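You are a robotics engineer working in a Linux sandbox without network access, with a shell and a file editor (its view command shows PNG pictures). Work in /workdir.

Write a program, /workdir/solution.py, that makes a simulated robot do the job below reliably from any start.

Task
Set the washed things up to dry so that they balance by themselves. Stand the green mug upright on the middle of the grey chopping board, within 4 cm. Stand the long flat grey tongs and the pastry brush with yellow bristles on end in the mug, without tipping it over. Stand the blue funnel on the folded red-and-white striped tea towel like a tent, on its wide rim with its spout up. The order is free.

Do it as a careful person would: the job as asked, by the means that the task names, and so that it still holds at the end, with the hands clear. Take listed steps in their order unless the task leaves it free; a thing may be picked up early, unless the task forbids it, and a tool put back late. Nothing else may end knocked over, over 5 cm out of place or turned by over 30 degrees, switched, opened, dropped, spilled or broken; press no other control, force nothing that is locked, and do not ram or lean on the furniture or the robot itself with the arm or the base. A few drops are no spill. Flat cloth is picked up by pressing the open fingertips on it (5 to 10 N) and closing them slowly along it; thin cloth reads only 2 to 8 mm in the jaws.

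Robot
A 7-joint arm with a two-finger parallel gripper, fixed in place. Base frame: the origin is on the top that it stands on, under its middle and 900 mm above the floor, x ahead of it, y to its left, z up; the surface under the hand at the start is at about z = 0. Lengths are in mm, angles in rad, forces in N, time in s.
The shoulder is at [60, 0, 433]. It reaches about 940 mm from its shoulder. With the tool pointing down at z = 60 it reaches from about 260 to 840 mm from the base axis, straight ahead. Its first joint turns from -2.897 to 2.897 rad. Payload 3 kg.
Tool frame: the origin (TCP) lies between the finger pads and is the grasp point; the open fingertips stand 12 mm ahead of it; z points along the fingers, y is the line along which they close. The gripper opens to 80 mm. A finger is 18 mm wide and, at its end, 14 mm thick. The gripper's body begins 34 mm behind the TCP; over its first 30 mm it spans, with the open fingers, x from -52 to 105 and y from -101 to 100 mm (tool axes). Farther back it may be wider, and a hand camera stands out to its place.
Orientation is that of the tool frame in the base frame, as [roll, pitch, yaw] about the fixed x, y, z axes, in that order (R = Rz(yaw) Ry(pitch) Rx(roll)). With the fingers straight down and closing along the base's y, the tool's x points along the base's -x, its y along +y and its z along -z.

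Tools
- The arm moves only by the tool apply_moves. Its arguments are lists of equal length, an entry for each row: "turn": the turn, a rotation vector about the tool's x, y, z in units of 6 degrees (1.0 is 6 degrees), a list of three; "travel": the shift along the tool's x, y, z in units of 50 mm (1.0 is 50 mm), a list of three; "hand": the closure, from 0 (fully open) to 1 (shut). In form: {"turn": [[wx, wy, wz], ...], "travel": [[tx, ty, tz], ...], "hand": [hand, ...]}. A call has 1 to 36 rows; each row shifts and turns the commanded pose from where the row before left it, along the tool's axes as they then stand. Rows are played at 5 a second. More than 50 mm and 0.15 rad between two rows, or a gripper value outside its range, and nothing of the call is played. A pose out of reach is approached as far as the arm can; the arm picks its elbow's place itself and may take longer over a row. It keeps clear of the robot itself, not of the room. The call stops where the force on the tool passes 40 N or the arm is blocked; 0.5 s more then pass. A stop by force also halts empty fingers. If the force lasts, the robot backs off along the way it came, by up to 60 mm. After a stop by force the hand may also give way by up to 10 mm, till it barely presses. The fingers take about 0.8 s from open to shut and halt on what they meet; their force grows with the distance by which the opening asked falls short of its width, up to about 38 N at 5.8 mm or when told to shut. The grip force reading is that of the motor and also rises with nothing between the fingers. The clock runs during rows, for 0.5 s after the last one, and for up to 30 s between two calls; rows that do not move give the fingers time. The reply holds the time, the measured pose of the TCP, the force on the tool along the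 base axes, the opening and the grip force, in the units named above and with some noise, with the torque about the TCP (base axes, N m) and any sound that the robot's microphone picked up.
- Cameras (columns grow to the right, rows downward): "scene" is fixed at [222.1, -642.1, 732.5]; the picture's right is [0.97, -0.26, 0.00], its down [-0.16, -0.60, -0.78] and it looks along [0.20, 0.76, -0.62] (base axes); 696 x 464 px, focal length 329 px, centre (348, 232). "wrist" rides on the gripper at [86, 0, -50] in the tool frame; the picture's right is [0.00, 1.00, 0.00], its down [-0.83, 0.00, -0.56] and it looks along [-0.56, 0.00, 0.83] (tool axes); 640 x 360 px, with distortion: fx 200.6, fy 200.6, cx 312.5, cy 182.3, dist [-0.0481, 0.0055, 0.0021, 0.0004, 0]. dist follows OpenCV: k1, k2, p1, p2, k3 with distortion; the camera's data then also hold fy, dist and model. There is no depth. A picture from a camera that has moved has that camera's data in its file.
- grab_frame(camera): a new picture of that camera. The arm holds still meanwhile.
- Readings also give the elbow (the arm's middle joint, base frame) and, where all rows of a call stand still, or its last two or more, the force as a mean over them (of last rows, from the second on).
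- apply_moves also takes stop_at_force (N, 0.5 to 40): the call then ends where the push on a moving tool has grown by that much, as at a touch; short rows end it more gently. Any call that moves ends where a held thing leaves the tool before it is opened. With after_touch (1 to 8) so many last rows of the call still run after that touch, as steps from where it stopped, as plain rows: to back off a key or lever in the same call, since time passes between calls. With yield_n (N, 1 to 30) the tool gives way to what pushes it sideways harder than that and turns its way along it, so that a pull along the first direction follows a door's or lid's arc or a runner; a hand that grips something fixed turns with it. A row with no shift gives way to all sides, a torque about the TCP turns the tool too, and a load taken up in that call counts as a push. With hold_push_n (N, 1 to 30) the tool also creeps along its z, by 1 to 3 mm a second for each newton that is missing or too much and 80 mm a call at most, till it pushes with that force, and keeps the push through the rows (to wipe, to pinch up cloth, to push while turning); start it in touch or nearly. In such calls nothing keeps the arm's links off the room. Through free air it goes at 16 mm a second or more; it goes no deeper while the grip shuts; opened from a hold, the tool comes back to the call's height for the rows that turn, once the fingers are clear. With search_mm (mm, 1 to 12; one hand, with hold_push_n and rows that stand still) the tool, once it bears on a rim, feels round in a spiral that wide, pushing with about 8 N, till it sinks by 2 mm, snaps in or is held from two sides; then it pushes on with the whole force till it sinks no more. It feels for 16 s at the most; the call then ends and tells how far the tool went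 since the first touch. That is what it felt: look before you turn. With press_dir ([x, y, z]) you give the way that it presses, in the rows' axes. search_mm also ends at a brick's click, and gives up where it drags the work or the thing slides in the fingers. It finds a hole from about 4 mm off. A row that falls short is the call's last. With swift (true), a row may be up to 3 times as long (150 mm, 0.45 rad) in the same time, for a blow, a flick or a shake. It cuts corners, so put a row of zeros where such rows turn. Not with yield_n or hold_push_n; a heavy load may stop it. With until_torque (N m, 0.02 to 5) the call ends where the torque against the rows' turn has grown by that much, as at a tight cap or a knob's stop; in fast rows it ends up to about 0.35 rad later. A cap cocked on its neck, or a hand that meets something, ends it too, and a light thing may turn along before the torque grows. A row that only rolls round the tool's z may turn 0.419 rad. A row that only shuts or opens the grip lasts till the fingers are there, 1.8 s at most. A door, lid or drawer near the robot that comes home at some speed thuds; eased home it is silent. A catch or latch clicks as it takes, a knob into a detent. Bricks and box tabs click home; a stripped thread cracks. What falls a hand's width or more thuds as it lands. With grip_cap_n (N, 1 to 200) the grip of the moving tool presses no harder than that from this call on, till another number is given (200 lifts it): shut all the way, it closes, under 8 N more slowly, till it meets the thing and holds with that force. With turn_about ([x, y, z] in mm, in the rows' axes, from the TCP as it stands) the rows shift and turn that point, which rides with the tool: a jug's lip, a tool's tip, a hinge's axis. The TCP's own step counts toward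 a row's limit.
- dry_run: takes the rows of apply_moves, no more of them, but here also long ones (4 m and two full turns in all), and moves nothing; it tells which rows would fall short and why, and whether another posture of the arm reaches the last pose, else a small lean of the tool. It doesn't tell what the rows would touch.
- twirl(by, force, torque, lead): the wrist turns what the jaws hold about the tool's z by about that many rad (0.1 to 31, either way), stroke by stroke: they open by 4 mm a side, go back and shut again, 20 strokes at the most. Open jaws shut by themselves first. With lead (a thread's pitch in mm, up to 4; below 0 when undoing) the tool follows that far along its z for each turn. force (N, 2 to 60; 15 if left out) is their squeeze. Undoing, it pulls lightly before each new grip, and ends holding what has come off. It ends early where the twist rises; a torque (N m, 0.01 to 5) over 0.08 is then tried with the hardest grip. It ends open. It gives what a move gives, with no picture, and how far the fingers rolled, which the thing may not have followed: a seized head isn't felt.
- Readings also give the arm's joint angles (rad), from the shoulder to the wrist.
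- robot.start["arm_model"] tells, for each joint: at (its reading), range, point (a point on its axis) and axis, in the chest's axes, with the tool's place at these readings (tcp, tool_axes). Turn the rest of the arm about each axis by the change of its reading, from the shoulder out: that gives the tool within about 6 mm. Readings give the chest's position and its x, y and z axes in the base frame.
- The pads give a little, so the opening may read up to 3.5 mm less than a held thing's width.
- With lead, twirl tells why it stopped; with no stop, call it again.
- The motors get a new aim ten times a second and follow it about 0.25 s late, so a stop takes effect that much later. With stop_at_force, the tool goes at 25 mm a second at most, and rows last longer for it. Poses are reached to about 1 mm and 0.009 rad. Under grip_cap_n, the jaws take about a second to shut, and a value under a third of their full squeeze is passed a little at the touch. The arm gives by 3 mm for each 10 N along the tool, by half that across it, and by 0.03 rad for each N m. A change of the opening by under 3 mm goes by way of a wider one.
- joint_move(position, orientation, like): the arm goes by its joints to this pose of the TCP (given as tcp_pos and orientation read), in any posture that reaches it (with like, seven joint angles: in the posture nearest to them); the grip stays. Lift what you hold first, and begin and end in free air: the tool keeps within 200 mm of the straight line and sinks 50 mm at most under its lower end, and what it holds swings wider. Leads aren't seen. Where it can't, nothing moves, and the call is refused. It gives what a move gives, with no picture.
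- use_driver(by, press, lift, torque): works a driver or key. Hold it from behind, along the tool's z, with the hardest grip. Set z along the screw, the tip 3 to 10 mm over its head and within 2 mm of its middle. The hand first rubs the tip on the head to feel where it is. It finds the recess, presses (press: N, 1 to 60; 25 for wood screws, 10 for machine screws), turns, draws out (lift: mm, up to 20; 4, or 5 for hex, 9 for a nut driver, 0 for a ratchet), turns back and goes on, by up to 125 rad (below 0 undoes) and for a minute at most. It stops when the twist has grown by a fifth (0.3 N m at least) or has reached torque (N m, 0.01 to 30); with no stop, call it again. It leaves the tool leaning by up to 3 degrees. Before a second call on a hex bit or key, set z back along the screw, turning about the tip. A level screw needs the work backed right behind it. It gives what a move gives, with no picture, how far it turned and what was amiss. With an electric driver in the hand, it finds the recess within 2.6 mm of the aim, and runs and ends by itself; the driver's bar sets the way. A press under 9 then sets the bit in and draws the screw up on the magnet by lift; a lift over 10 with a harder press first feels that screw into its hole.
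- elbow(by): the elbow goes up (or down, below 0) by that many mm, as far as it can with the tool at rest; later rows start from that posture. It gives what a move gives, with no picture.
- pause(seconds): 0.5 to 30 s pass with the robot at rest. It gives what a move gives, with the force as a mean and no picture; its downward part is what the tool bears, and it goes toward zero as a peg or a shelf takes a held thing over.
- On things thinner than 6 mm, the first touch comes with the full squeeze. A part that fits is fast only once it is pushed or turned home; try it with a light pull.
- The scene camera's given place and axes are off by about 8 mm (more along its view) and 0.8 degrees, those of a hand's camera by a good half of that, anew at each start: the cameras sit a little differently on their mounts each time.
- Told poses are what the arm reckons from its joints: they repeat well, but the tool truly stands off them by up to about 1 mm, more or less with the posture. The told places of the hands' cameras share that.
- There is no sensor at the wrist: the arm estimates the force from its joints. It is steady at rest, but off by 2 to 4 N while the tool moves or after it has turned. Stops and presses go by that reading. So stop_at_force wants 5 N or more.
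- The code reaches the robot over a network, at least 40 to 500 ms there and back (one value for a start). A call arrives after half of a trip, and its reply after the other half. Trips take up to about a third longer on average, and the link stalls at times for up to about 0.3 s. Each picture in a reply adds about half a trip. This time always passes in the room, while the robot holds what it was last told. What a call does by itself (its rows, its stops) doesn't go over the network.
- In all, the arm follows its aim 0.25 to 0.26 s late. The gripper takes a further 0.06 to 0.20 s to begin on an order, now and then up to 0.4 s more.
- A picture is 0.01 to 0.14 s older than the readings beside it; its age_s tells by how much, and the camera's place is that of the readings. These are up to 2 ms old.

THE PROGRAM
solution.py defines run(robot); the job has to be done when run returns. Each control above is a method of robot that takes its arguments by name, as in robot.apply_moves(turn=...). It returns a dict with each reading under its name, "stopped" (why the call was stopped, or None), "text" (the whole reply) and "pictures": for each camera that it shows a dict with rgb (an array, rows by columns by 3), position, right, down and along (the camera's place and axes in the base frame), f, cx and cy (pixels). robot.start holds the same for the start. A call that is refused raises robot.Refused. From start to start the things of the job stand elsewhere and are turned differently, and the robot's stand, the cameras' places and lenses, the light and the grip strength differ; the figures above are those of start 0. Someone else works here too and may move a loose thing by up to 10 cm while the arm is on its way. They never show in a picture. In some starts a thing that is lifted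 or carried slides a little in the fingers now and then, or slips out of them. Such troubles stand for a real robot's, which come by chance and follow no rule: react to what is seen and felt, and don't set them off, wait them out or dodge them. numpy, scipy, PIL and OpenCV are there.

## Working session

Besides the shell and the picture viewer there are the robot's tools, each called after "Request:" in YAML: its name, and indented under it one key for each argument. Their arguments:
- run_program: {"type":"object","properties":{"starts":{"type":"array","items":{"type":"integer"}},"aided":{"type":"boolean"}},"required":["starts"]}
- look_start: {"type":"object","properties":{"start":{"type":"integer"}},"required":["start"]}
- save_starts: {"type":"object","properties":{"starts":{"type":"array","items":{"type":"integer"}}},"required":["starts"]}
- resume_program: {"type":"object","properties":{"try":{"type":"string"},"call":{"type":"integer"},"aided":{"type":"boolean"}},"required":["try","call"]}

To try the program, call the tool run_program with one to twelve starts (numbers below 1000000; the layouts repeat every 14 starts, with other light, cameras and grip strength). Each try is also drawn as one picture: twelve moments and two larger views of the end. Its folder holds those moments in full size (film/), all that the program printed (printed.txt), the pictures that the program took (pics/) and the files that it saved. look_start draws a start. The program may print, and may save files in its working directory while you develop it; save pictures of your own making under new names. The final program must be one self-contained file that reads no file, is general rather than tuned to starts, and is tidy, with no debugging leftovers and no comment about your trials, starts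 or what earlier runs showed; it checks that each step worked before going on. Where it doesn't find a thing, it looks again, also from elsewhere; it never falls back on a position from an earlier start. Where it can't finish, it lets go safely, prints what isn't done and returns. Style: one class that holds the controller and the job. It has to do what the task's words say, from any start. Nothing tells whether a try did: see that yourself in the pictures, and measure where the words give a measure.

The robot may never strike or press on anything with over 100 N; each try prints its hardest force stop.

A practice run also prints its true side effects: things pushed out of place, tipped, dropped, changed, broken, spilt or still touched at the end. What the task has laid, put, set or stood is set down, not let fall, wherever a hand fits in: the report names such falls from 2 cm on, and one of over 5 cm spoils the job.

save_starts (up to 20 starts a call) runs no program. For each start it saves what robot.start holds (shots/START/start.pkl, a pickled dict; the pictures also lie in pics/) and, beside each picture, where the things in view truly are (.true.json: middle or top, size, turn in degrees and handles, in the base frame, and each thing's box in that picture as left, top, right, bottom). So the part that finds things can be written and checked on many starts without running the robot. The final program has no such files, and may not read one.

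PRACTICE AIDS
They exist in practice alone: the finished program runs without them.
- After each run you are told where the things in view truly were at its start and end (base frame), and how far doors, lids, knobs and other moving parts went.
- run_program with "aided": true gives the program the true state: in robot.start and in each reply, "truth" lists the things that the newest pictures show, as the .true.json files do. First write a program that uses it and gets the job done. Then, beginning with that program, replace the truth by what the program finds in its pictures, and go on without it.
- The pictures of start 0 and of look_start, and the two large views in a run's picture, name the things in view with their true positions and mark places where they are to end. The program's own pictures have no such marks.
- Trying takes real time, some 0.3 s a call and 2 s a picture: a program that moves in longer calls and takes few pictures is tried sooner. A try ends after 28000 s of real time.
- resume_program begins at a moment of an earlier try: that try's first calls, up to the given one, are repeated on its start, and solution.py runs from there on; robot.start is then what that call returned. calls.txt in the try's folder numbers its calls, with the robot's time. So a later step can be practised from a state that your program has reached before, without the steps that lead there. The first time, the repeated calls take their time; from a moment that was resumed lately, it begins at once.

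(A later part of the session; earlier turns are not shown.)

```bash
cd /workdir && cat src/a_head.py src/b_motion.py
```

```text
"""Set the washed things up to dry: funnel on the towel, mug on the board, tongs and brush in the mug.

Lengths are in mm, angles in rad, and poses are 4 x 4 matrices (or stacks of them) in the base frame.
"""
from itertools import combinations, product
from types import SimpleNamespace

import cv2
import numpy as np
from numpy.linalg import inv, norm
from scipy.optimize import least_squares
from scipy.spatial import cKDTree
from scipy.spatial.transform import Rotation, Slerp

X, Y, Z = np.eye(3)
TURN = 2 * np.pi
RODS = ("tongs", "brush")
BASES = {"funnel": "towel", "mug": "board", "tongs": "mug", "brush": "mug"}  # what goes where, in this order
MATS = {"board": (135, 100, 8), "towel": (74, 77, 16)}  # half length, half width, height
MUG_RADIUS, MUG_BORE, MUG_HEIGHT, MUG_FLOOR = 38.5, 34.5, 95, 7
MIDDLE = {"mug": 9 * X, "funnel": 0 * X}  # what is set on the middle of the mat; the mug's handle is at +x
HALF_LENGTH = {"tongs": 152, "brush": 111}
OPENING = {"mug": 38, "funnel": 46, "tongs": 54, "brush": 48}
HELD_GAP = {"mug": (2, 13), "funnel": (8, 23), "tongs": (5, 28), "brush": (3, 20)}
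TELLTALES = {"pale": "pale streak", "dark": "dark streak"}  # what a colour is searched by
LEAST_QUALITY = {"board": 0.45, "towel": 0.35, "funnel": 0.35, "mug": 0.38, "brush": 0.42, "tongs": 0.45}

# The hand as boxes in the tool frame: body (two), rear mount, camera, its stalk, flange and wrist.
HAND_BOXES = np.array([
    [[-21, -102, -55], [21, 102, -34]], [[-31, -104, -105], [31, 104, -55]],
    [[-53, -55, -90], [-30, 55, -37]], [[72, -18, -82], [112, 18, -40]],
    [[30, -9, -103], [80, 9, -62]], [[-50, -92, -165], [50, 92, -100]],
    [[-56, -56, -290], [56, 56, -165]]], float)
BASE_PLATE = np.array([[-192, -128, 68], [154, 212, 105]], float)


def pose(position=(0, 0, 0), rotation=np.eye(3)):
    position, rotation = np.asarray(position, float), np.asarray(rotation, float)
    result = np.zeros(np.broadcast_shapes(position.shape[:-1], rotation.shape[:-2]) + (4, 4))
    result[..., :3, :3], result[..., :3, 3], result[..., 3, 3] = rotation, position, 1
    return result


def turned(axis, angle=1.0):
    return pose(rotation=Rotation.from_rotvec(np.asarray(angle)[..., None] * axis).as_matrix())


def nudged(poses, shift, turn):
    """Poses shifted, and turned about their own origins, along the base axes."""
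    return pose(poses[..., :3, 3] + shift, (turned(turn) @ poses)[..., :3, :3])


def placed(poses, points):
    return points @ np.swapaxes(poses[..., :3, :3], -1, -2) + poses[..., None, :3, 3]


def apart(first, second):
    """The distance and the angle between poses."""
    trace = (first[..., :3, :3] * second[..., :3, :3]).sum((-1, -2))
    return norm(first[..., :3, 3] - second[..., :3, 3], axis=-1), np.arccos(np.clip((trace - 1) / 2, -1, 1))


def heading(angle):
    return np.stack([np.cos(angle), np.sin(angle), np.zeros_like(angle)], -1)


def bearing(vector):
    return np.arctan2(vector[..., 1], vector[..., 0])


def on_end(rod):
    return abs(rod[2, 0]) > 0.5


def wrapped(angle):
    return (angle + np.pi) % TURN - np.pi


def around(count):
    return np.arange(count) * TURN / count


def swing(source, target):
    """The shortest turn that takes one unit vector to another."""
    axis = np.cross(source, target)
    sine = norm(axis, axis=-1)
    return turned(axis, np.arctan2(sine, (source * target).sum(-1)) / np.maximum(sine, 1e-9))


def downward(side, tilt=0.0):
    """The tool pointing down, its camera toward the bearing `side`, its fingers tilted toward that side."""
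    return turned(Z, side) @ turned(X, np.pi) @ turned(Y, tilt)


def ramp(value, low, high):
    return np.clip((value - low) / (high - low), 0, 1).astype(np.float32)


def disc(radius):
    return cv2.getStructuringElement(cv2.MORPH_ELLIPSE, (2 * int(radius) + 1,) * 2)


def sampled(image, pixels):
    """The image's values at a grid of pixel positions, and zero outside it."""
    return cv2.remap(image, np.asarray(pixels, np.float32), None, cv2.INTER_LINEAR)


def closed(image, size):
    return cv2.morphologyEx(image, cv2.MORPH_CLOSE, np.ones((size, size), np.uint8))


class DryingJob:
    """The controller and the job. A step that doesn't work raises RuntimeError and is tried anew."""

    def __init__(self, robot):
        self.robot = robot
        self.troubles = (RuntimeError, robot.Refused)
        self.tries = dict.fromkeys(BASES, 0)
        self.random = np.random.default_rng(0)
        start, arm = robot.start, robot.start["arm_model"]
        chest = pose(start["chest position"], Rotation.from_matrix(np.transpose(start["chest axes"])).as_matrix())
        self.arm = SimpleNamespace(
            zero=np.array(arm["at"]), limits=np.array(arm["range"]), points=placed(chest, np.array(arm["point"])),
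            axes=np.array(arm["axis"]) @ chest[:3, :3].T,
            tool=chest @ pose(arm["tcp"], Rotation.from_matrix(np.transpose(arm["tool_axes"])).as_matrix()))
        self.pivot = self.arm.points[0] * [1, 1, 0]
        self.shapes = self.make_shapes()
        self.stand = self.make_stand()
        self.clutter = np.zeros((0, 3))
        self.counter = None
        self.on_counter = None
        self.mount_error = np.eye(4)
        self.things = {}
        self.doubtful = set(self.shapes)
        self.disputed = []
        self.sightings = []
        self.held = None
        self.awkward = []
        self.opening = 80.0
        self.read(start)

    # ------------------------------------------------------------------ shapes

    @staticmethod
    def make_shape(lofts, rests):
        """A shape from lofts (a colour and a series of rings) and the turns in which it can rest."""
        pieces, cores = [], {}
        for colour, rings in lofts:
            for first, last in zip(rings, rings[1:]):
                points = np.linspace(first, last, int(norm(last - first, axis=1).max() / 9) + 2)
                pieces.append((colour, points.reshape(-1, 3)))
                cores.setdefault(colour, []).extend((0.6 * points + 0.4 * points.mean(1, keepdims=True)).reshape(-1, 3))
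        cloud = np.vstack([points for _, points in pieces])
        return SimpleNamespace(
            pieces=pieces, cloud=cloud, sparse=cloud[::len(cloud) // 60 | 1],
            cores={colour: np.array(points[::len(cloud) // 30 | 1]) for colour, points in cores.items()},
            rests=np.array([pose(-Z * placed(rest, cloud)[:, 2].min()) @ rest for rest in rests]))

    def make_shapes(self):
        """The forms that each thing can have. Rods lie along x, with the paddles or the bristles at +x."""
        def circles(*levels):
            return [heading(around(24)) * radius + Z * height for height, radius in levels]

        def bar(*stations):
            return [np.array([[x, -half, low], [x, half, low], [x, half, high], [x, -half, high]], float)
                    for x, half, low, high in stations]

        def mat(name, colour, corner):
            length, width, height = MATS[name]
            angles = around(24) + TURN / 48
            outline = heading(angles) * corner + np.sign(heading(angles)) * [length - corner, width - corner, 0]
            return self.make_shape([(colour, [outline, outline + Z * height])], [np.eye(4)])

        def open_tongs(spread, rest):
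            outer = shut + spread * (137 + along)
            legs = [("dark", bar(*zip(along, across, side * (outer - leg), side * outer))) for side in (1, -1)]
            return self.make_shape([*legs, hinge_tab], [rest])

        level, on_side = np.eye(4), turned(Y, np.pi / 2)
        along, across, shut, leg = np.array([(-142, 8.6, 7.5, 5.5), (0, 7.9, 7.3, 5.5), (70, 7.5, 5.5, 4),
                                             (100, 12.8, 4, 3), (144, 11.5, 3, 3), (152, 4, 3, 3)]).T
        hinge_tab = ("dark", bar((-152, 3.5, -3, 3), (-142, 3.5, -3, 3)))
        handle = [np.array([[38 + out * np.cos(angle), y, 54 + (out - 3) * np.sin(angle)]
                            for out, y in ((31, -6), (31, 6), (37.5, 6), (37.5, -6))])
                  for angle in np.linspace(-np.pi / 2, np.pi / 2, 7)]
        mug = [("green", handle), ("green", circles((0, MUG_RADIUS - 3), (MUG_HEIGHT, MUG_RADIUS))),
               ("mouth", circles((MUG_HEIGHT, MUG_BORE), (MUG_HEIGHT, MUG_RADIUS)))]
        funnel = [("blue", circles((0, 57.5), (5, 57), (68, 8.3), (125, 5.7))),
                  ("blue", bar((55, 12, 0, 3), (71, 11, 0, 3), (77, 5, 0, 3)))]
        brush = [("pale", bar((-111, 2, -2, 2), (-104, 7.6, -2.5, 2.5), (10, 5.4, -2.5, 2.5), (56, 7.2, -2.5, 2.5))),
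                 ("yellow", bar((56, 16.5, -6, 6), (100, 16.5, -4, 4), (111, 7, -3, 3)))]
        return {
            "board": [mat("board", "slate", 18)],
            "towel": [mat("towel", "striped", 6)],
            "mug": [self.make_shape(mug, [level, on_side @ turned(Z, 1.1), on_side @ turned(Z, -1.1)])],
            "funnel": [self.make_shape(funnel, [level] + [turned(Y, 1.97) @ turned(Z, a) for a in (1, -1, np.pi)])],
            "tongs": [self.make_shape([("dark", bar(*zip(along, across, -shut, shut))), hinge_tab], [level]),
                      open_tongs(0.035, turned(Y, -0.025)), open_tongs(0.072, turned(X, np.pi / 2))],
            "brush": [self.make_shape(brush, [turned(Y, -0.022)])]}

    def make_stand(self):
        """Points on the robot's base plate and column."""
        plate = np.array(list(product(*[np.linspace(*span, n) for span, n in zip(BASE_PLATE.T, (18, 18, 2))])))
        column = [self.pivot + 85 * heading(around(24)) + Z * height for height in range(120, 520, 25)]
        return np.vstack([plate] + column)

    # ------------------------------------------------------------------ the arm

    def forward(self, joints):
        """The tool's poses and the joints' points and axes, for a stack of joint angles."""
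        chain, points, axes = pose(np.zeros((len(joints), 3))), [], []
        for point, axis, angle in zip(self.arm.points, self.arm.axes, (joints - self.arm.zero).T):
            points.append(chain[:, :3, :3] @ point + chain[:, :3, 3])
            axes.append(chain[:, :3, :3] @ axis)
            chain = chain @ pose(point) @ turned(axis, angle) @ pose(-point)
        return chain @ self.arm.tool, np.stack(points, 1), np.stack(axes, 1)

    def wrist_angle(self, tools):
        """Roughly the last joint's angle at these poses, with the elbow up."""
        side = bearing((swing(tools[..., :3, 2], -Z) @ tools)[..., :3, 0])
        middle = self.arm.limits[6].mean()
        return middle + wrapped(bearing(tools[..., :3, 3] - self.pivot) + np.pi - side - middle)

    def postures(self, tools):
        """Joint angles for a stack of poses, and how strained each is (infinite where out of reach)."""
        low, high = self.arm.limits.T.copy()
        low[3] = 0.5  # the arm is fully stretched here
        joints = np.tile([0, 0.4, 0, 2.0, 0, 0.8, 0], (len(tools), 1))
        joints[:, 0] = bearing(tools[:, :3, 3] - 150 * tools[:, :3, 2] - self.pivot)
        joints[:, 6] = self.wrist_angle(tools)
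        for easing in [1] * 18 + [0] * 6:
            reached, points, axes = self.forward(joints)
            turn = Rotation.from_matrix(tools[:, :3, :3] @ reached[:, :3, :3].transpose(0, 2, 1)).as_rotvec()
            error = np.hstack([(tools - reached)[:, :3, 3] / 300, turn])
            columns = np.concatenate([np.cross(axes, reached[:, None, :3, 3] - points) / 300, axes], 2)
            jacobian = columns.transpose(0, 2, 1)
            ease = 0.4 * (np.exp((low - joints) / 0.25) - np.exp((joints - high) / 0.25))
            ease[:, 2] -= 0.12 * joints[:, 2]
            ease = easing * ease[..., None]
            step = ease + columns @ np.linalg.solve(jacobian @ columns + 2e-3 * np.eye(6),
                                                    error[..., None] - jacobian @ ease)
            joints = np.clip(joints + step[..., 0] / np.maximum(1, abs(step).max(1) / 0.4), low, high)
        room = np.minimum(joints - low, high - joints)
        strain = 4 * np.exp(-room / 0.15).sum(1) + 0.4 * joints[:, 2] ** 2 + 0.1 * joints[:, 4] ** 2
        for failed in self.awkward:
            distance, angle = apart(tools, failed)
            strain += 2.0 * ((distance < 60) & (angle < 0.3))
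        return joints, np.where(norm(error, axis=1) < 0.004, strain, np.inf)

    # ------------------------------------------------------------------ room to move

    @staticmethod
    def finger_boxes(gap):
        one = np.array([[[-9, gap / 2, -8], [9, gap / 2 + 14, 12]], [[-11, gap / 2 + 3, -36], [11, gap / 2 + 26, -8]]])
        return np.concatenate([one, np.sort(one * [1, -1, 1], axis=1)])

    @staticmethod
    def box_corners(boxes):
        return np.array([list(product(*box.T)) for box in boxes])

    def cloud(self, name):
        return placed(self.things[name].pose, self.things[name].shape.cloud)

    def obstacles(self, *but, clutter_height=np.inf):
        """Points on all that stands on the counter, but for the named things and what is carried."""
        skipped = {*but, *MATS, *([self.held.name, *self.held.contents] if self.held else [])}
        return np.vstack([self.stand, self.clutter[self.clutter[:, 2] <= clutter_height]]
                         + [self.cloud(name) for name in self.things if name not in skipped])

    def ground(self, points):
        """The height of the counter, the board or the towel under each point."""
        height = np.zeros(points.shape[:-1])
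        for name, (length, width, top) in MATS.items():
            if name in self.things:
                local = abs(placed(inv(self.things[name].pose), points))
                height = np.maximum(height, top * ((local[..., 0] < length) & (local[..., 1] < width)))
        return height

    @staticmethod
    def box_distance(tool, boxes, points):
        """The least distance from boxes in the tool frame to any of the points, up to 60."""
        local = (points - tool[:3, 3]) @ tool[:3, :3]
        local = local[((local > boxes.min((0, 1)) - 60) & (local < boxes.max((0, 1)) + 60)).all(1), None]
        outside = np.maximum(np.maximum(boxes[:, 0] - local, local - boxes[:, 1]), 0)
        return np.sqrt((outside ** 2).sum(-1).min(initial=60 ** 2))

    def hand_room(self, tools, points, gap):
        """How far the hand stays from the points, and its body from the counter, over these poses."""
        boxes = np.concatenate([HAND_BOXES, self.finger_boxes(gap)])
        body = placed(np.array(tools), self.box_corners(HAND_BOXES).reshape(-1, 3))
        return min(2 * (body[..., 2] - self.ground(body)).min(), *[self.box_distance(t, boxes, points) for t in tools])

    def arm_room(self, joints, tree):
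        """How far the forearm and the wrist stay from the points in the tree and from the counter."""
        points = self.forward(joints[None])[1][0]
        spine = np.vstack([np.linspace(points[3], points[5], 9), np.linspace(points[5], points[6], 3)])
        return min(tree.query(spine)[0].min(), spine[:, 2].min()) - 85

    def route(self, target):
        """Poses from here to the target, round the robot's column and no higher than is needed."""
        ends = np.array([self.tool, target])
        offsets = ends[:, :3, 3] - self.pivot
        angles = bearing(offsets)
        last_joints = np.array([self.joints[6], self.postures(target[None])[0][0, 6]])
        wrists = last_joints + wrapped(self.wrist_angle(ends) - last_joints)
        leans = Rotation.from_matrix(swing(-Z, (turned(Z, -angles) @ ends)[:, :3, 2])[:, :3, :3]).as_rotvec()
        count = int(max(apart(*ends)[0] / 20, (abs(np.diff(wrists - angles)[0]) + apart(*ends)[1]) / 0.2)) + 3
        angle, radius, height, wrist, lean = (np.linspace(*pair, count) for pair in (
            angles, norm(offsets[:, :2], axis=1), offsets[:, 2], wrists, leans))
        detour = np.sin(np.linspace(0, np.pi, count)) * min(1, count / 20)
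        radius += detour * np.maximum(0, 380 - radius)
        path = (pose(self.pivot + heading(angle) * radius[:, None] + np.outer(height, Z))
                @ turned(Z, angle) @ turned(lean) @ downward(np.pi - wrist))
        points = self.obstacles()
        tree = cKDTree(points)
        boxes = np.concatenate([HAND_BOXES, self.finger_boxes(self.gap)])
        corners = self.box_corners(boxes).reshape(-1, 3)
        load = placed(self.held.grip, self.things[self.held.name].shape.cloud[::3]) if self.held else corners[-1:]

        def room(tool):
            lowest = placed(tool, np.vstack([corners, load]))
            return min(self.box_distance(tool, boxes, points), (lowest[:, 2] - self.ground(lowest)).min(),
                       tree.query(placed(tool, load), distance_upper_bound=60)[0].min())

        index = np.arange(count)
        margins = np.minimum(25, np.minimum(room(ends[0]) + 4 * index, room(ends[1]) + 4 * index[::-1]) - 1)
        lifts = [next((lift + 20 for lift in range(300, -1, -20) if room(pose(Z * lift) @ tool) < margin), 0)
                 for tool, margin in zip(path, margins)]
        lifts = np.pad(lifts, 1)
        floor = height + np.max([lifts[:-2], lifts[1:-1], lifts[2:]], axis=0)
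        path[:, 2, 3] = np.minimum(np.maximum.accumulate(floor), np.maximum.accumulate(floor[::-1])[::-1])
        return [*path, target]

    # ------------------------------------------------------------------ moving

    def read(self, reply):
        self.tool = pose(reply["tcp_pos"], Rotation.from_euler("xyz", reply["orientation"]).as_matrix())
        self.joints = np.array(reply["joint angles"])
        self.gap = reply["finger_gap"]
        if self.held:
            name = self.held.name
            self.things[name].pose = self.tool @ self.held.grip
            if self.gap < 1.5 or "left the tool" in (reply["stopped"] or ""):
                self.held = None
                raise RuntimeError(f"the {name} left the fingers")
        return reply["stopped"]

    def play(self, path, step=None, **options):
        """Move through the poses, easing in and out. Returns why the arm was stopped, or None."""
        step = step or (28 if self.held else 45)
        path = np.array([self.tool, *path])
        distance, angle = apart(path[:-1], path[1:])
        times = np.r_[0, np.cumsum(np.maximum(distance / step, angle / np.clip(step / 230, 0.02, 0.14)) + 1e-6)]
        speeds = np.ones(int(times[-1]) + 2)
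        speeds[[0, -1]] = 0.5
        marks = np.minimum(np.r_[0, np.cumsum(speeds)] * times[-1] / speeds.sum(), times[-1])
        poses = pose(np.column_stack([np.interp(marks, times, values) for values in path[:, :3, 3].T]),
                     Slerp(times, Rotation.from_matrix(path[:, :3, :3]))(marks).as_matrix())
        rows = inv(poses[:-1]) @ poses[1:]
        for part in np.array_split(np.arange(len(rows)), (len(rows) + 35) // 36):
            stopped = self.read(self.robot.apply_moves(
                turn=(Rotation.from_matrix(rows[part, :3, :3]).as_rotvec(degrees=True) / 6).tolist(),
                travel=(rows[part, :3, 3] / 50).tolist(), hand=[1 - self.opening / 80] * len(part), **options))
            if stopped or not self.is_at(poses[part[-1] + 1]):
                break
        return stopped

    def is_at(self, target):
        distance, angle = apart(self.tool, target)
        return distance < 5 and angle < 0.04

    def feel(self, *path, step=5):
        """Move slowly through the poses, until something is touched. Returns whether it was."""
        return bool(self.play(path, step=step, stop_at_force=6))

    def set_opening(self, opening):
        self.opening = float(np.clip(opening, 0, 80))
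        still = [[0, 0, 0]] * 2
        self.read(self.robot.apply_moves(turn=still, travel=still, hand=[1 - self.opening / 80] * 2))

    def reposture(self, target):
        """Rise clear of everything and go by the joints to an easy posture over the target."""
        def aloft(tool):
            offset = (tool[:3, 3] - self.pivot) * [1, 1, 0]
            position = self.pivot + offset / norm(offset) * np.clip(norm(offset), 420, 560) + Z * 430
            return pose(position) @ swing(tool[:3, 2], -Z) @ pose(rotation=tool[:3, :3])

        self.play(self.route(aloft(self.tool)))
        if self.tool[2, 3] < 350:
            raise RuntimeError("the arm can't rise")
        over = aloft(target)
        self.read(self.robot.joint_move(
            position=over[:3, 3].tolist(), orientation=Rotation.from_matrix(over[:3, :3]).as_euler("xyz").tolist(),
            like=self.postures(over[None])[0][0].tolist()))

    def go(self, target):
        """Travel to the target through free air."""
        if abs(self.joints[2]) > 1.2 and not self.held:
            self.reposture(target)
        stopped = self.play(self.route(target))
        if not stopped and not self.is_at(target):
            self.reposture(target)
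            stopped = self.play(self.route(target))
        if stopped or not self.is_at(target):
            self.awkward.append(target)
            raise RuntimeError(stopped or "the arm fell short")
```

```bash
cd /workdir && cat src/c_pictures.py src/c_find.py
```

```text
    # ------------------------------------------------------------------ pictures

    def look(self, camera="wrist"):
        """A new view: where it was taken, and what each pixel may show."""
        picture = self.robot.grab_frame(camera=camera)["pictures"][camera]
        lens = np.array([[picture["f"], 0, picture["cx"]], [0, picture.get("fy", picture["f"]), picture["cy"]], Z])
        rgb = cv2.undistort(picture["rgb"].astype(np.float32) / 255, lens, np.array(picture.get("dist", np.zeros(5))))
        axes = Rotation.from_matrix(np.column_stack([picture[axis] for axis in ("right", "down", "along")]))
        view = SimpleNamespace(lens=lens, camera=pose(picture["position"], axes.as_matrix()), fixed=camera == "scene",
                               shade=np.log(rgb.mean(2) + 0.05), colours=self.classify(rgb))
        fingers = self.box_corners(self.finger_boxes(self.gap)).reshape(2, 16, 3)
        if self.held and self.held.name == "brush":  # its head may lie in front of all but the fingertips
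            fingers = fingers[:, :8]
        hand = self.box_corners(HAND_BOXES if view.fixed else HAND_BOXES[:1])
        view.screens = [*placed(self.tool, fingers), *placed(self.tool, hand),
                        self.stand[self.stand[:, 2] < 110], self.stand[self.stand[:, 2] > 110]]
        return view

    @staticmethod
    def classify(rgb):
        """How well each pixel fits each colour, judged against the wood of the counter near it."""
        rgb = cv2.GaussianBlur(rgb, (0, 0), 0.6)
        hue, saturation, value = cv2.split(cv2.cvtColor(rgb, cv2.COLOR_RGB2HSV))
        hue, chroma = (hue + 60) % 360 - 60, saturation * value
        gold = (rgb[..., 1] - rgb[..., 2]) / (value + 0.02)
        warm = ramp(hue, 12, 17) * ramp(hue, 66, 61) * ramp(chroma, 0.08, 0.3) ** 2

        def on_wood(channel):
            total, weight = (cv2.blur(cv2.blur(layer, (91, 91)), (91, 91)) + 0.25 * layer.mean() + 1e-6
                             for layer in (warm * channel, warm))
            return total / weight

        tint, strength, light = hue - np.clip(on_wood(hue), 21, 28), chroma / on_wood(chroma), value / on_wood(value)
        blue = ramp(hue, 185, 205) * ramp(hue, 280, 260) * ramp(saturation, 0.2, 0.35) * ramp(light, 0.1, 0.2)
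        green = (ramp(hue - 20 * ramp(light, 0.6, 0.9), 40, 50) * ramp(hue, 170, 150) * ramp(saturation, 0.18, 0.35))
        red = ramp(tint, -9, -15) * ramp(hue, -30, -15) * ramp(saturation, 0.35, 0.5) * ramp(light, 0.35, 0.5)
        yellow = ramp(tint, 4, 9) * ramp(hue, 70, 62) * ramp(gold / on_wood(gold), 1.05, 1.35) * (1 - green)
        plain = (1 - blue) * (1 - green) * (1 - red) * (1 - yellow)
        grey = plain * np.maximum(ramp(strength, 0.7, 0.35), ramp(light, 0.55, 0.35))
        wood = plain * (1 - grey) * ramp(hue, 10, 15) * ramp(hue, 66, 61)
        slate = ramp(saturation, 0.28, 0.16) * ramp(light, 0.25, 0.4) * ramp(light, 0.99, 0.92)
        dark = grey * ramp(light, 0.99, 0.9)
        streak = ramp((chroma + 0.04) / (closed(chroma, 25) + 0.04), 0.65, 0.4).clip(0.3)
        return {"blue": blue, "green": green, "yellow": closed(yellow, 5), "wood": wood, "pale": grey, "dark": dark,
                "pale streak": grey * np.maximum(streak, ramp(value / (0.01 - closed(-value, 15)), 1.1, 1.3)),
                "dark streak": dark * np.maximum(streak, ramp(value / closed(value, 19), 0.92, 0.75)),
                "mouth": (1 - green) * ramp(saturation, 0.45, 0.3),
                "slate": (1 - wood) * ramp(cv2.blur(slate, (15, 15)), 0.05, 0.2),
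                "striped": (1 - wood) * (1 - yellow) * ramp(cv2.blur(red, (25, 25)), 0.05, 0.15)}

    def pixels(self, view, points):
        """Where points show in a view; those behind the camera are put far outside it."""
        matrix = view.lens @ inv(view.camera if view.fixed else view.camera @ self.mount_error)[:3]
        scaled = points @ matrix[:, :3].T + matrix[:, 3]
        return np.where(scaled[..., 2:] > 15, scaled[..., :2] / np.maximum(scaled[..., 2:], 15), -3e4).astype(np.float32)

    @staticmethod
    def on_level(cameras, rays, heights):
        """Where rays, given in the cameras' frames, reach these heights."""
        directions = (cameras[..., :3, :3] @ rays[..., None])[..., 0]
        return cameras[..., :3, 3] + directions * ((heights - cameras[..., 2, 3]) / directions[..., 2])[..., None]

    def silhouette(self, view, solids, grow=0):
        """The pixels that convex solids, each given by its points, cover in a view."""
        mask = np.zeros(view.shade.shape, np.uint8)
        for points in solids:
            pixels = self.pixels(view, points)
            pixels = pixels[pixels[:, 0] > -2e4]
            if len(pixels) > 2:
                cv2.fillConvexPoly(mask, cv2.convexHull(pixels).round().astype(np.int32), 1)
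        return cv2.dilate(mask, disc(grow)).astype(np.float32)

    def solids(self, *names):
        return [placed(self.things[name].pose, points)
                for name in names if name in self.things for _, points in self.things[name].shape.pieces]

    def unscreened(self, view, *names, grow=5):
        """The pixels that neither the robot nor the named things cover."""
        return 1 - self.silhouette(view, view.screens + self.solids(*names), grow)

    def calibrate(self, views):
        """Find how the camera sits on its mount: the wood's grain must lie alike in all views."""
        def mounted(error):
            lens = np.eye(4)
            lens[:2, :3] += np.array([[error[6], 0, error[7]], [0, error[6], error[8]]]) / 1000
            return pose(error[:3]) @ turned(error[3:6] / 500) @ lens

        def grain(view):
            pixels = self.pixels(view, grid)
            wood = cv2.erode(sampled(view.colours["wood"] * self.unscreened(view, grow=20), pixels).round(), disc(3))
            shade = sampled(view.shade, pixels) * wood
            fine, coarse = (cv2.GaussianBlur(shade, (0, 0), size) / (cv2.GaussianBlur(wood, (0, 0), size) + 1e-6)
                            for size in (1, 5))
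            detail = (fine - coarse) * wood
            detail /= np.sqrt(cv2.GaussianBlur(detail ** 2, (0, 0), 12)) + 1e-3
            return np.clip(128 + 40 * detail, 0, 255).astype(np.uint8), cv2.erode(wood, disc(9)).astype(np.uint8)

        def mismatch(error):
            spots = self.on_level(cameras @ mounted(error), rays, 0)
            return np.r_[(spots[:, 0] - spots[:, 1])[:, :2].ravel(), 0.1 * error]

        grid, error = self.counter_grid(2), np.zeros(9)
        for levels in (2, 1, 0):
            cameras, rays = [], []
            for pair in combinations([(view.camera, *grain(view)) for view in views], 2):
                places, images, masks = map(np.array, zip(*pair))
                marks = cv2.goodFeaturesToTrack(images[0], 60, 0.05, 12, mask=masks.min(0), blockSize=15)
                if marks is None:
                    continue
                twins, found, misfit = cv2.calcOpticalFlowPyrLK(*images, marks, None, winSize=(31, 31), maxLevel=levels)
                for cells in np.hstack([marks, twins])[(found[:, 0] > 0) & (misfit[:, 0] < 22)]:
                    spots = grid[0, 0] + 2 * np.pad(cells, ((0, 0), (0, 1)))
                    cameras.append(places)
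                    rays.append(placed(inv(places @ self.mount_error), spots[:, None])[:, 0])
            if len(rays) < 40:
                return False
            cameras, rays = np.array(cameras), np.array(rays)
            error = least_squares(mismatch, error, loss="cauchy", f_scale=0.5 + levels).x
            self.mount_error = mounted(error)
        return True

    @staticmethod
    def counter_grid(cell):
        xs, ys = np.meshgrid(np.arange(-100, 1100, cell), np.arange(-800, 900, cell))
        return np.dstack([xs, ys, 0.0 * xs])

    # ------------------------------------------------------------------ finding things

    def fused(self, views, colour, points):
        """How much of a colour the views show at each of a grid of points, and how many views show it."""
        layers = sum(sampled(np.dstack([view.colours[colour] * view.clear, view.clear]), self.pixels(view, points))
                     for view in views)
        return layers[..., 0], layers[..., 1]

    def covering(self, views, shape, poses, telltales):
        """For each colour of a shape and each pose, the share of that part which the views show in its colour."""
        sums = [np.sum(self.fused(views, telltales.get(colour, colour), placed(poses, core)), axis=2) / len(core)
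                for colour, core in shape.cores.items()]
        return np.array([shown / np.maximum(seen + 0.3, 2) for shown, seen in sums])

    def best_covering(self, views, shape, poses, count, spacing):
        """A few of the poses, well apart, in which the shape covers most of its own colours."""
        scores = np.hstack([(self.covering(views, shape, part, TELLTALES) + 0.1).prod(0)
                            for part in np.array_split(poses, len(poses) // 4000 + 1)])
        poses, chosen = poses[np.argsort(scores)[::-1]], []
        while len(poses) and len(chosen) < count:
            chosen.append(poses[0])
            poses = poses[apart(poses, poses[0])[0] > spacing]
        return chosen

    def resting_guesses(self, views, shape, area, count):
        """Random poses in an area of the counter, most of them where the views show the shape's main colour."""
        colour, core = next(iter(shape.cores.items()))
        anchors = placed(shape.rests, core).mean(1)
        grid = self.counter_grid(5)
        shown, seen = self.fused(views, TELLTALES.get(colour, colour), grid + Z * anchors[0, 2])
        weights = ((shown / np.maximum(seen + 0.3, 2)) ** 4 * area).ravel().astype(float) + 1e-9
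        spots = self.random.choice(grid.reshape(-1, 3), count, p=weights / weights.sum())
        rests = self.random.choice(pose(anchors * [-1, -1, 0]) @ shape.rests, count)
        return pose(spots) @ turned(Z, self.random.uniform(0, TURN, count)) @ rests

    def leaning_guesses(self, name, count):
        """Random poses of a rod that stands in the mug."""
        radii = (MUG_BORE - 4) * self.random.random((2, count, 1)) ** 0.3
        foot, rim = self.things["mug"].pose[:3, 3] + heading(self.random.uniform(0, TURN, (2, count))) * radii
        rise = rim - foot + Z * (MUG_HEIGHT - MUG_FLOOR)
        rise /= norm(rise, axis=1, keepdims=True)
        rolls = turned(X, self.random.uniform(0, TURN, count))
        return pose(foot + Z * MUG_FLOOR + rise * HALF_LENGTH[name]) @ swing(X, rise) @ rolls

    def rim(self, view, solid):
        """Points along a convex solid's outline in a view, each followed by the way outward in the picture."""
        solid = solid[self.pixels(view, solid)[:, 0] > -2e4]
        if len(solid) < 3:
            return np.zeros((0, 5))
        corners = cv2.convexHull(self.pixels(view, solid), returnPoints=False)[:, 0]
        ring = solid[[*corners, corners[0]]]
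        edges = np.diff(self.pixels(view, ring), axis=0)
        lengths = np.r_[0, np.cumsum(norm(edges, axis=1))]
        marks = np.arange(0.5, lengths[-1], 3)
        edges = edges[np.searchsorted(lengths, marks) - 1]
        return np.column_stack([*(np.interp(marks, lengths, values) for values in ring.T),
                                edges[:, ::-1] * [1, -1] / norm(edges, axis=1, keepdims=True)])

    def outlines(self, views, shape, where):
        """For each view and colour: the shape's points on its outline, and a short step outward at each."""
        parts = []
        for view in views:
            clear = view.clear
            for colour in reversed(shape.cores):
                solids = [placed(where, points) for own, points in shape.pieces if own == colour]
                points, normals = np.hsplit(np.vstack([self.rim(view, solid) for solid in solids]), [3])
                if not len(points):
                    continue
                pixels, covered = self.pixels(view, points[None]), self.silhouette(view, solids)
                shown = (sampled(clear, pixels - 2 * normals) - sampled(covered, pixels + 2 * normals))[0] > 0.6
                steps = normals * np.maximum(1.5, 200 / norm(points - view.camera[:3, 3], axis=1, keepdims=True))
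                clear = clear - covered
                if shown.any():
                    parts.append((view, colour, placed(inv(where), points[shown]), steps[shown]))
        return parts

    def agreement(self, outlines, poses):
        """For each pose and each point of the outlines, how clearly the thing's edge shows there (0 to 1)."""
        scores = [np.zeros((len(poses), 15))]
        for view, colour, points, steps in outlines:
            pixels, score = self.pixels(view, placed(poses, points)), 0
            shaded = 0.8 * (colour in (*TELLTALES, "yellow", "mouth"))
            mirroring = 0.8 * bool(self.held and colour in TELLTALES)  # close up, a rod takes on any colour
            for sides in ((-1, 1), (-1.7, 2.7)):
                (inner, outer), shades = ([sampled(layer, pixels + side * steps) for side in sides]
                                          for layer in (view.colours[colour], view.shade))
                contrast = shaded * ramp(abs(shades[0] - shades[1]), 0.04, 0.25)
                score += np.maximum(inner * (1 - outer), np.maximum(inner, mirroring) * contrast) / 2
            scores.append(score)
        return np.hstack(scores)

    def jiggled(self, where, frame, spread):
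        """The pose itself, and poses a little or a good deal off it along and about the frame's axes."""
        steps = self.random.normal(size=(120, 6)) * spread * 20 ** -self.random.random((120, 1))
        steps *= self.random.random(steps.shape) < np.linspace(0, 1, len(steps))[:, None] ** 0.5
        return frame @ pose(steps[:, :3]) @ turned(steps[:, 3:]) @ inv(frame) @ where

    def nearby(self, name, shape, where):
        """Poses near this one in which a thing can be held, lean or rest, and what speaks against each."""
        if self.held and self.held.name == name:
            axis = self.held.grip[:3, 0 if name in RODS else 2]
            frame = self.tool @ turned(Y, np.arctan2(axis[0], axis[2]))
            slide = 25 * (name != "tongs")  # the tongs look the same wherever along them they are held
            poses = self.jiggled(where, frame, [5, 3, slide, 0.04, 0.3, 0.05 * (name == "mug")])
            if name not in RODS:
                poses = poses @ self.jiggled(np.eye(4), np.eye(4), [0, 0, 0, 0, 0, 0.2])
            distance, angle = apart(poses, self.tool @ self.held.grip)
            return poses, distance / 500 + angle / 5
        if name in RODS and on_end(where) and "mug" in self.things:
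            frame = where @ pose(X * np.sign(where[2, 0]) * self.random.uniform(-HALF_LENGTH[name], 50))
            poses, floor = self.jiggled(where, frame, [0, 10, 10, 0.3, 0.1, 0.1]), self.things["mug"].pose[:3, 3] + Z * MUG_FLOOR
            poses[:, 2, 3] -= placed(poses, shape.sparse)[..., 2].min(1) - floor[2]
            points = placed(poses, shape.sparse) - floor
            widest = (norm(points[..., :2], axis=2) * (points[..., 2] < MUG_HEIGHT - MUG_FLOOR)).max(1)
            return poses, np.maximum(0, widest - MUG_BORE - 1) / 50 + poses[:, 2, 3] / 400
        frame = pose(where[:3, 3]) @ turned(Z, bearing(where[:3, 0]))
        poses = self.jiggled(where, frame, [25, 15, 0, 0, 0.05 * (name in RODS), 0.12])
        if name in MATS:
            return poses, np.zeros(len(poses))
        points = placed(poses, shape.sparse)
        poses[:, 2, 3] -= (points[..., 2] - self.ground(0.9 * points + 0.1 * poses[:, None, :3, 3])).min(1)
        return poses, poses[:, 2, 3] / 120 * (name in RODS)

    def fit(self, views, name, shape, where, rounds, leash=np.inf):
        """The thing, moved from a guess (by `leash` at most) until its outline lies best on the edges in the views."""
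        outlines, tether = self.outlines(views, shape, where), placed(where, shape.sparse)
        for _ in range(rounds):
            for _ in range(2):
                poses, costs = self.nearby(name, shape, where)
                costs += np.maximum(0, norm(placed(poses, shape.sparse) - tether, axis=2).max(1) - leash)
                where = poses[np.argmax(self.agreement(outlines, poses).mean(1) - costs)]
            outlines = self.outlines(views, shape, where)
        scores = self.agreement(outlines, where[None])[0]
        return SimpleNamespace(pose=where, shape=shape, quality=scores.mean(), length=len(scores))

    def credibility(self, views, rod):
        """Zero for a fit that lacks one of the rod's colours or lies among other things, and else up to one."""
        points = placed(rod.pose, rod.shape.sparse) * [1, 1, 0]
        in_the_open = (self.counter.query(points)[0] < 35) | (self.ground(points) > 0) | on_end(rod.pose)
        colours = self.covering(views, rod.shape, rod.pose[None], {})
        return ramp(colours.min(), 0.08, 0.22) * ramp(in_the_open.mean(), 0.4, 0.7)

    def ranked(self, views, name, guesses, rounds):
        """Fits from pairs of a shape and a pose, with the one that explains most of the edges first."""
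        fits = [self.fit(views, name, *guess, rounds) for guess in guesses]
        for fit in fits if name in RODS else []:
            fit.quality *= self.credibility(views, fit)
        par = 0.6 * max(fit.quality for fit in fits)
        return sorted(fits, key=lambda fit: fit.length * (par - fit.quality))

    def lookalikes(self, name, thing):
        """The forms and poses of a thing that look much like this one."""
        where = thing.pose
        if name not in RODS:
            return list(product(self.shapes[name], where @ turned(Z, around(4 if name in MATS else 48))))
        if on_end(where):
            return list(product(self.shapes[name], where @ turned(X, around(4) / 2)))
        return [(shape, pose(where[:3, 3]) @ turn @ shape.rests[0]) for shape, turn in
                product(self.shapes[name], turned(Z, bearing(where[:3, 0]) + around(2)))]

    def screen(self, views, name):
        """Mark in each view the pixels in which this thing can show."""
        others = {"brush"} if name == "tongs" else set()
        if self.held:
            others |= {self.held.name, "mug"}
        for view in views:
            view.clear = self.unscreened(view, *others - {name}, grow=3)

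    def search(self, views, name, centre=None, radius=280):
        """The best fit of a thing near a given point, or else anywhere in reach."""
        self.screen(views, name)
        grid = self.counter_grid(5)
        area = cv2.dilate(self.on_counter, disc(4)) * (norm(grid - self.pivot, axis=2) < 980)
        if centre is not None:
            area *= norm((grid - centre)[..., :2], axis=2) < radius
        guesses = [(self.things[name].shape, self.things[name].pose)] if name in self.things else []
        for shape in self.shapes[name]:
            poses = self.resting_guesses(views, shape, area, 30000 if name in RODS else 8000)
            poses[:, 2, 3] += self.ground(poses[:, :3, 3]) * (name not in MATS)
            guesses += [(shape, where) for where in self.best_covering(views, shape, poses, 5, 70)]
            if name in RODS and "mug" in self.things and self.things["mug"].pose[2, 2] > 0.9:
                poses = self.leaning_guesses(name, 20000)
                guesses += [(shape, where) for where in self.best_covering(views, shape, poses, 4, 12)]
        finalists = []
        for fit in self.ranked(views, name, guesses, 5)[:2]:
            twin = self.ranked(views, name, self.lookalikes(name, fit), 0 if name in ("mug", "funnel") else 5)[0]
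            finalists += [(fit.shape, fit.pose), (twin.shape, twin.pose)]
        return self.ranked(views, name, finalists, 8)[0]

    def refit(self, view, name):
        """A thing as a new view shows it, and whether it has clearly left the pose that it was thought to have."""
        self.screen([view], name)
        thing = self.things[name]
        near = self.fit([view], name, thing.shape, thing.pose, 6, leash=12 if name == "tongs" else 6)
        far = self.fit([view], name, thing.shape, near.pose, 10)
        return (far, True) if far.quality > near.quality + 0.08 else (near, False)

    def map_counter(self, views):
        """Note where the counter is bare, and how far it reaches."""
        self.screen(views, None)
        grid = self.counter_grid(5)
        shown, seen = self.fused(views, "wood", grid)
        bare = cv2.morphologyEx((shown > 0.6 * seen + 0.25).astype(np.uint8), cv2.MORPH_OPEN, disc(2))
        if not bare.any():
            raise RuntimeError("the counter doesn't show in the pictures")
        patches = cv2.findContours(closed(bare, 11), cv2.RETR_EXTERNAL, cv2.CHAIN_APPROX_SIMPLE)[0]
        self.on_counter = cv2.fillConvexPoly(0 * bare, cv2.convexHull(max(patches, key=cv2.contourArea)), 1)
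        self.counter = cKDTree(grid[bare * self.on_counter > 0])

    def map_clutter(self, views):
        """Note the space that other things may fill: no view shows the wood or a known thing through it."""
        top = self.counter_grid(5)[cv2.erode(self.on_counter, disc(5)) > 0]
        for view in views:
            view.clear = self.unscreened(view, "mug", "funnel")
            other = (view.colours["wood"] < 0.3) * self.silhouette(view, [top]) * self.unscreened(view, *self.things)
            view.colours["other"] = closed(cv2.morphologyEx(other, cv2.MORPH_OPEN, disc(2)), 9)
        grid, layers, borne = self.counter_grid(15), [], True
        for height in range(30, 260, 20):
            shown, seen = self.fused(views, "other", grid + Z * height)
            filled = (shown > 0.5) & (shown > 0.7 * seen) & borne & (norm(grid - self.pivot, axis=2) > 220)
            layers.append(grid[filled] + Z * height)
            borne = filled | (height < 70)
        self.clutter = np.vstack(layers)
```

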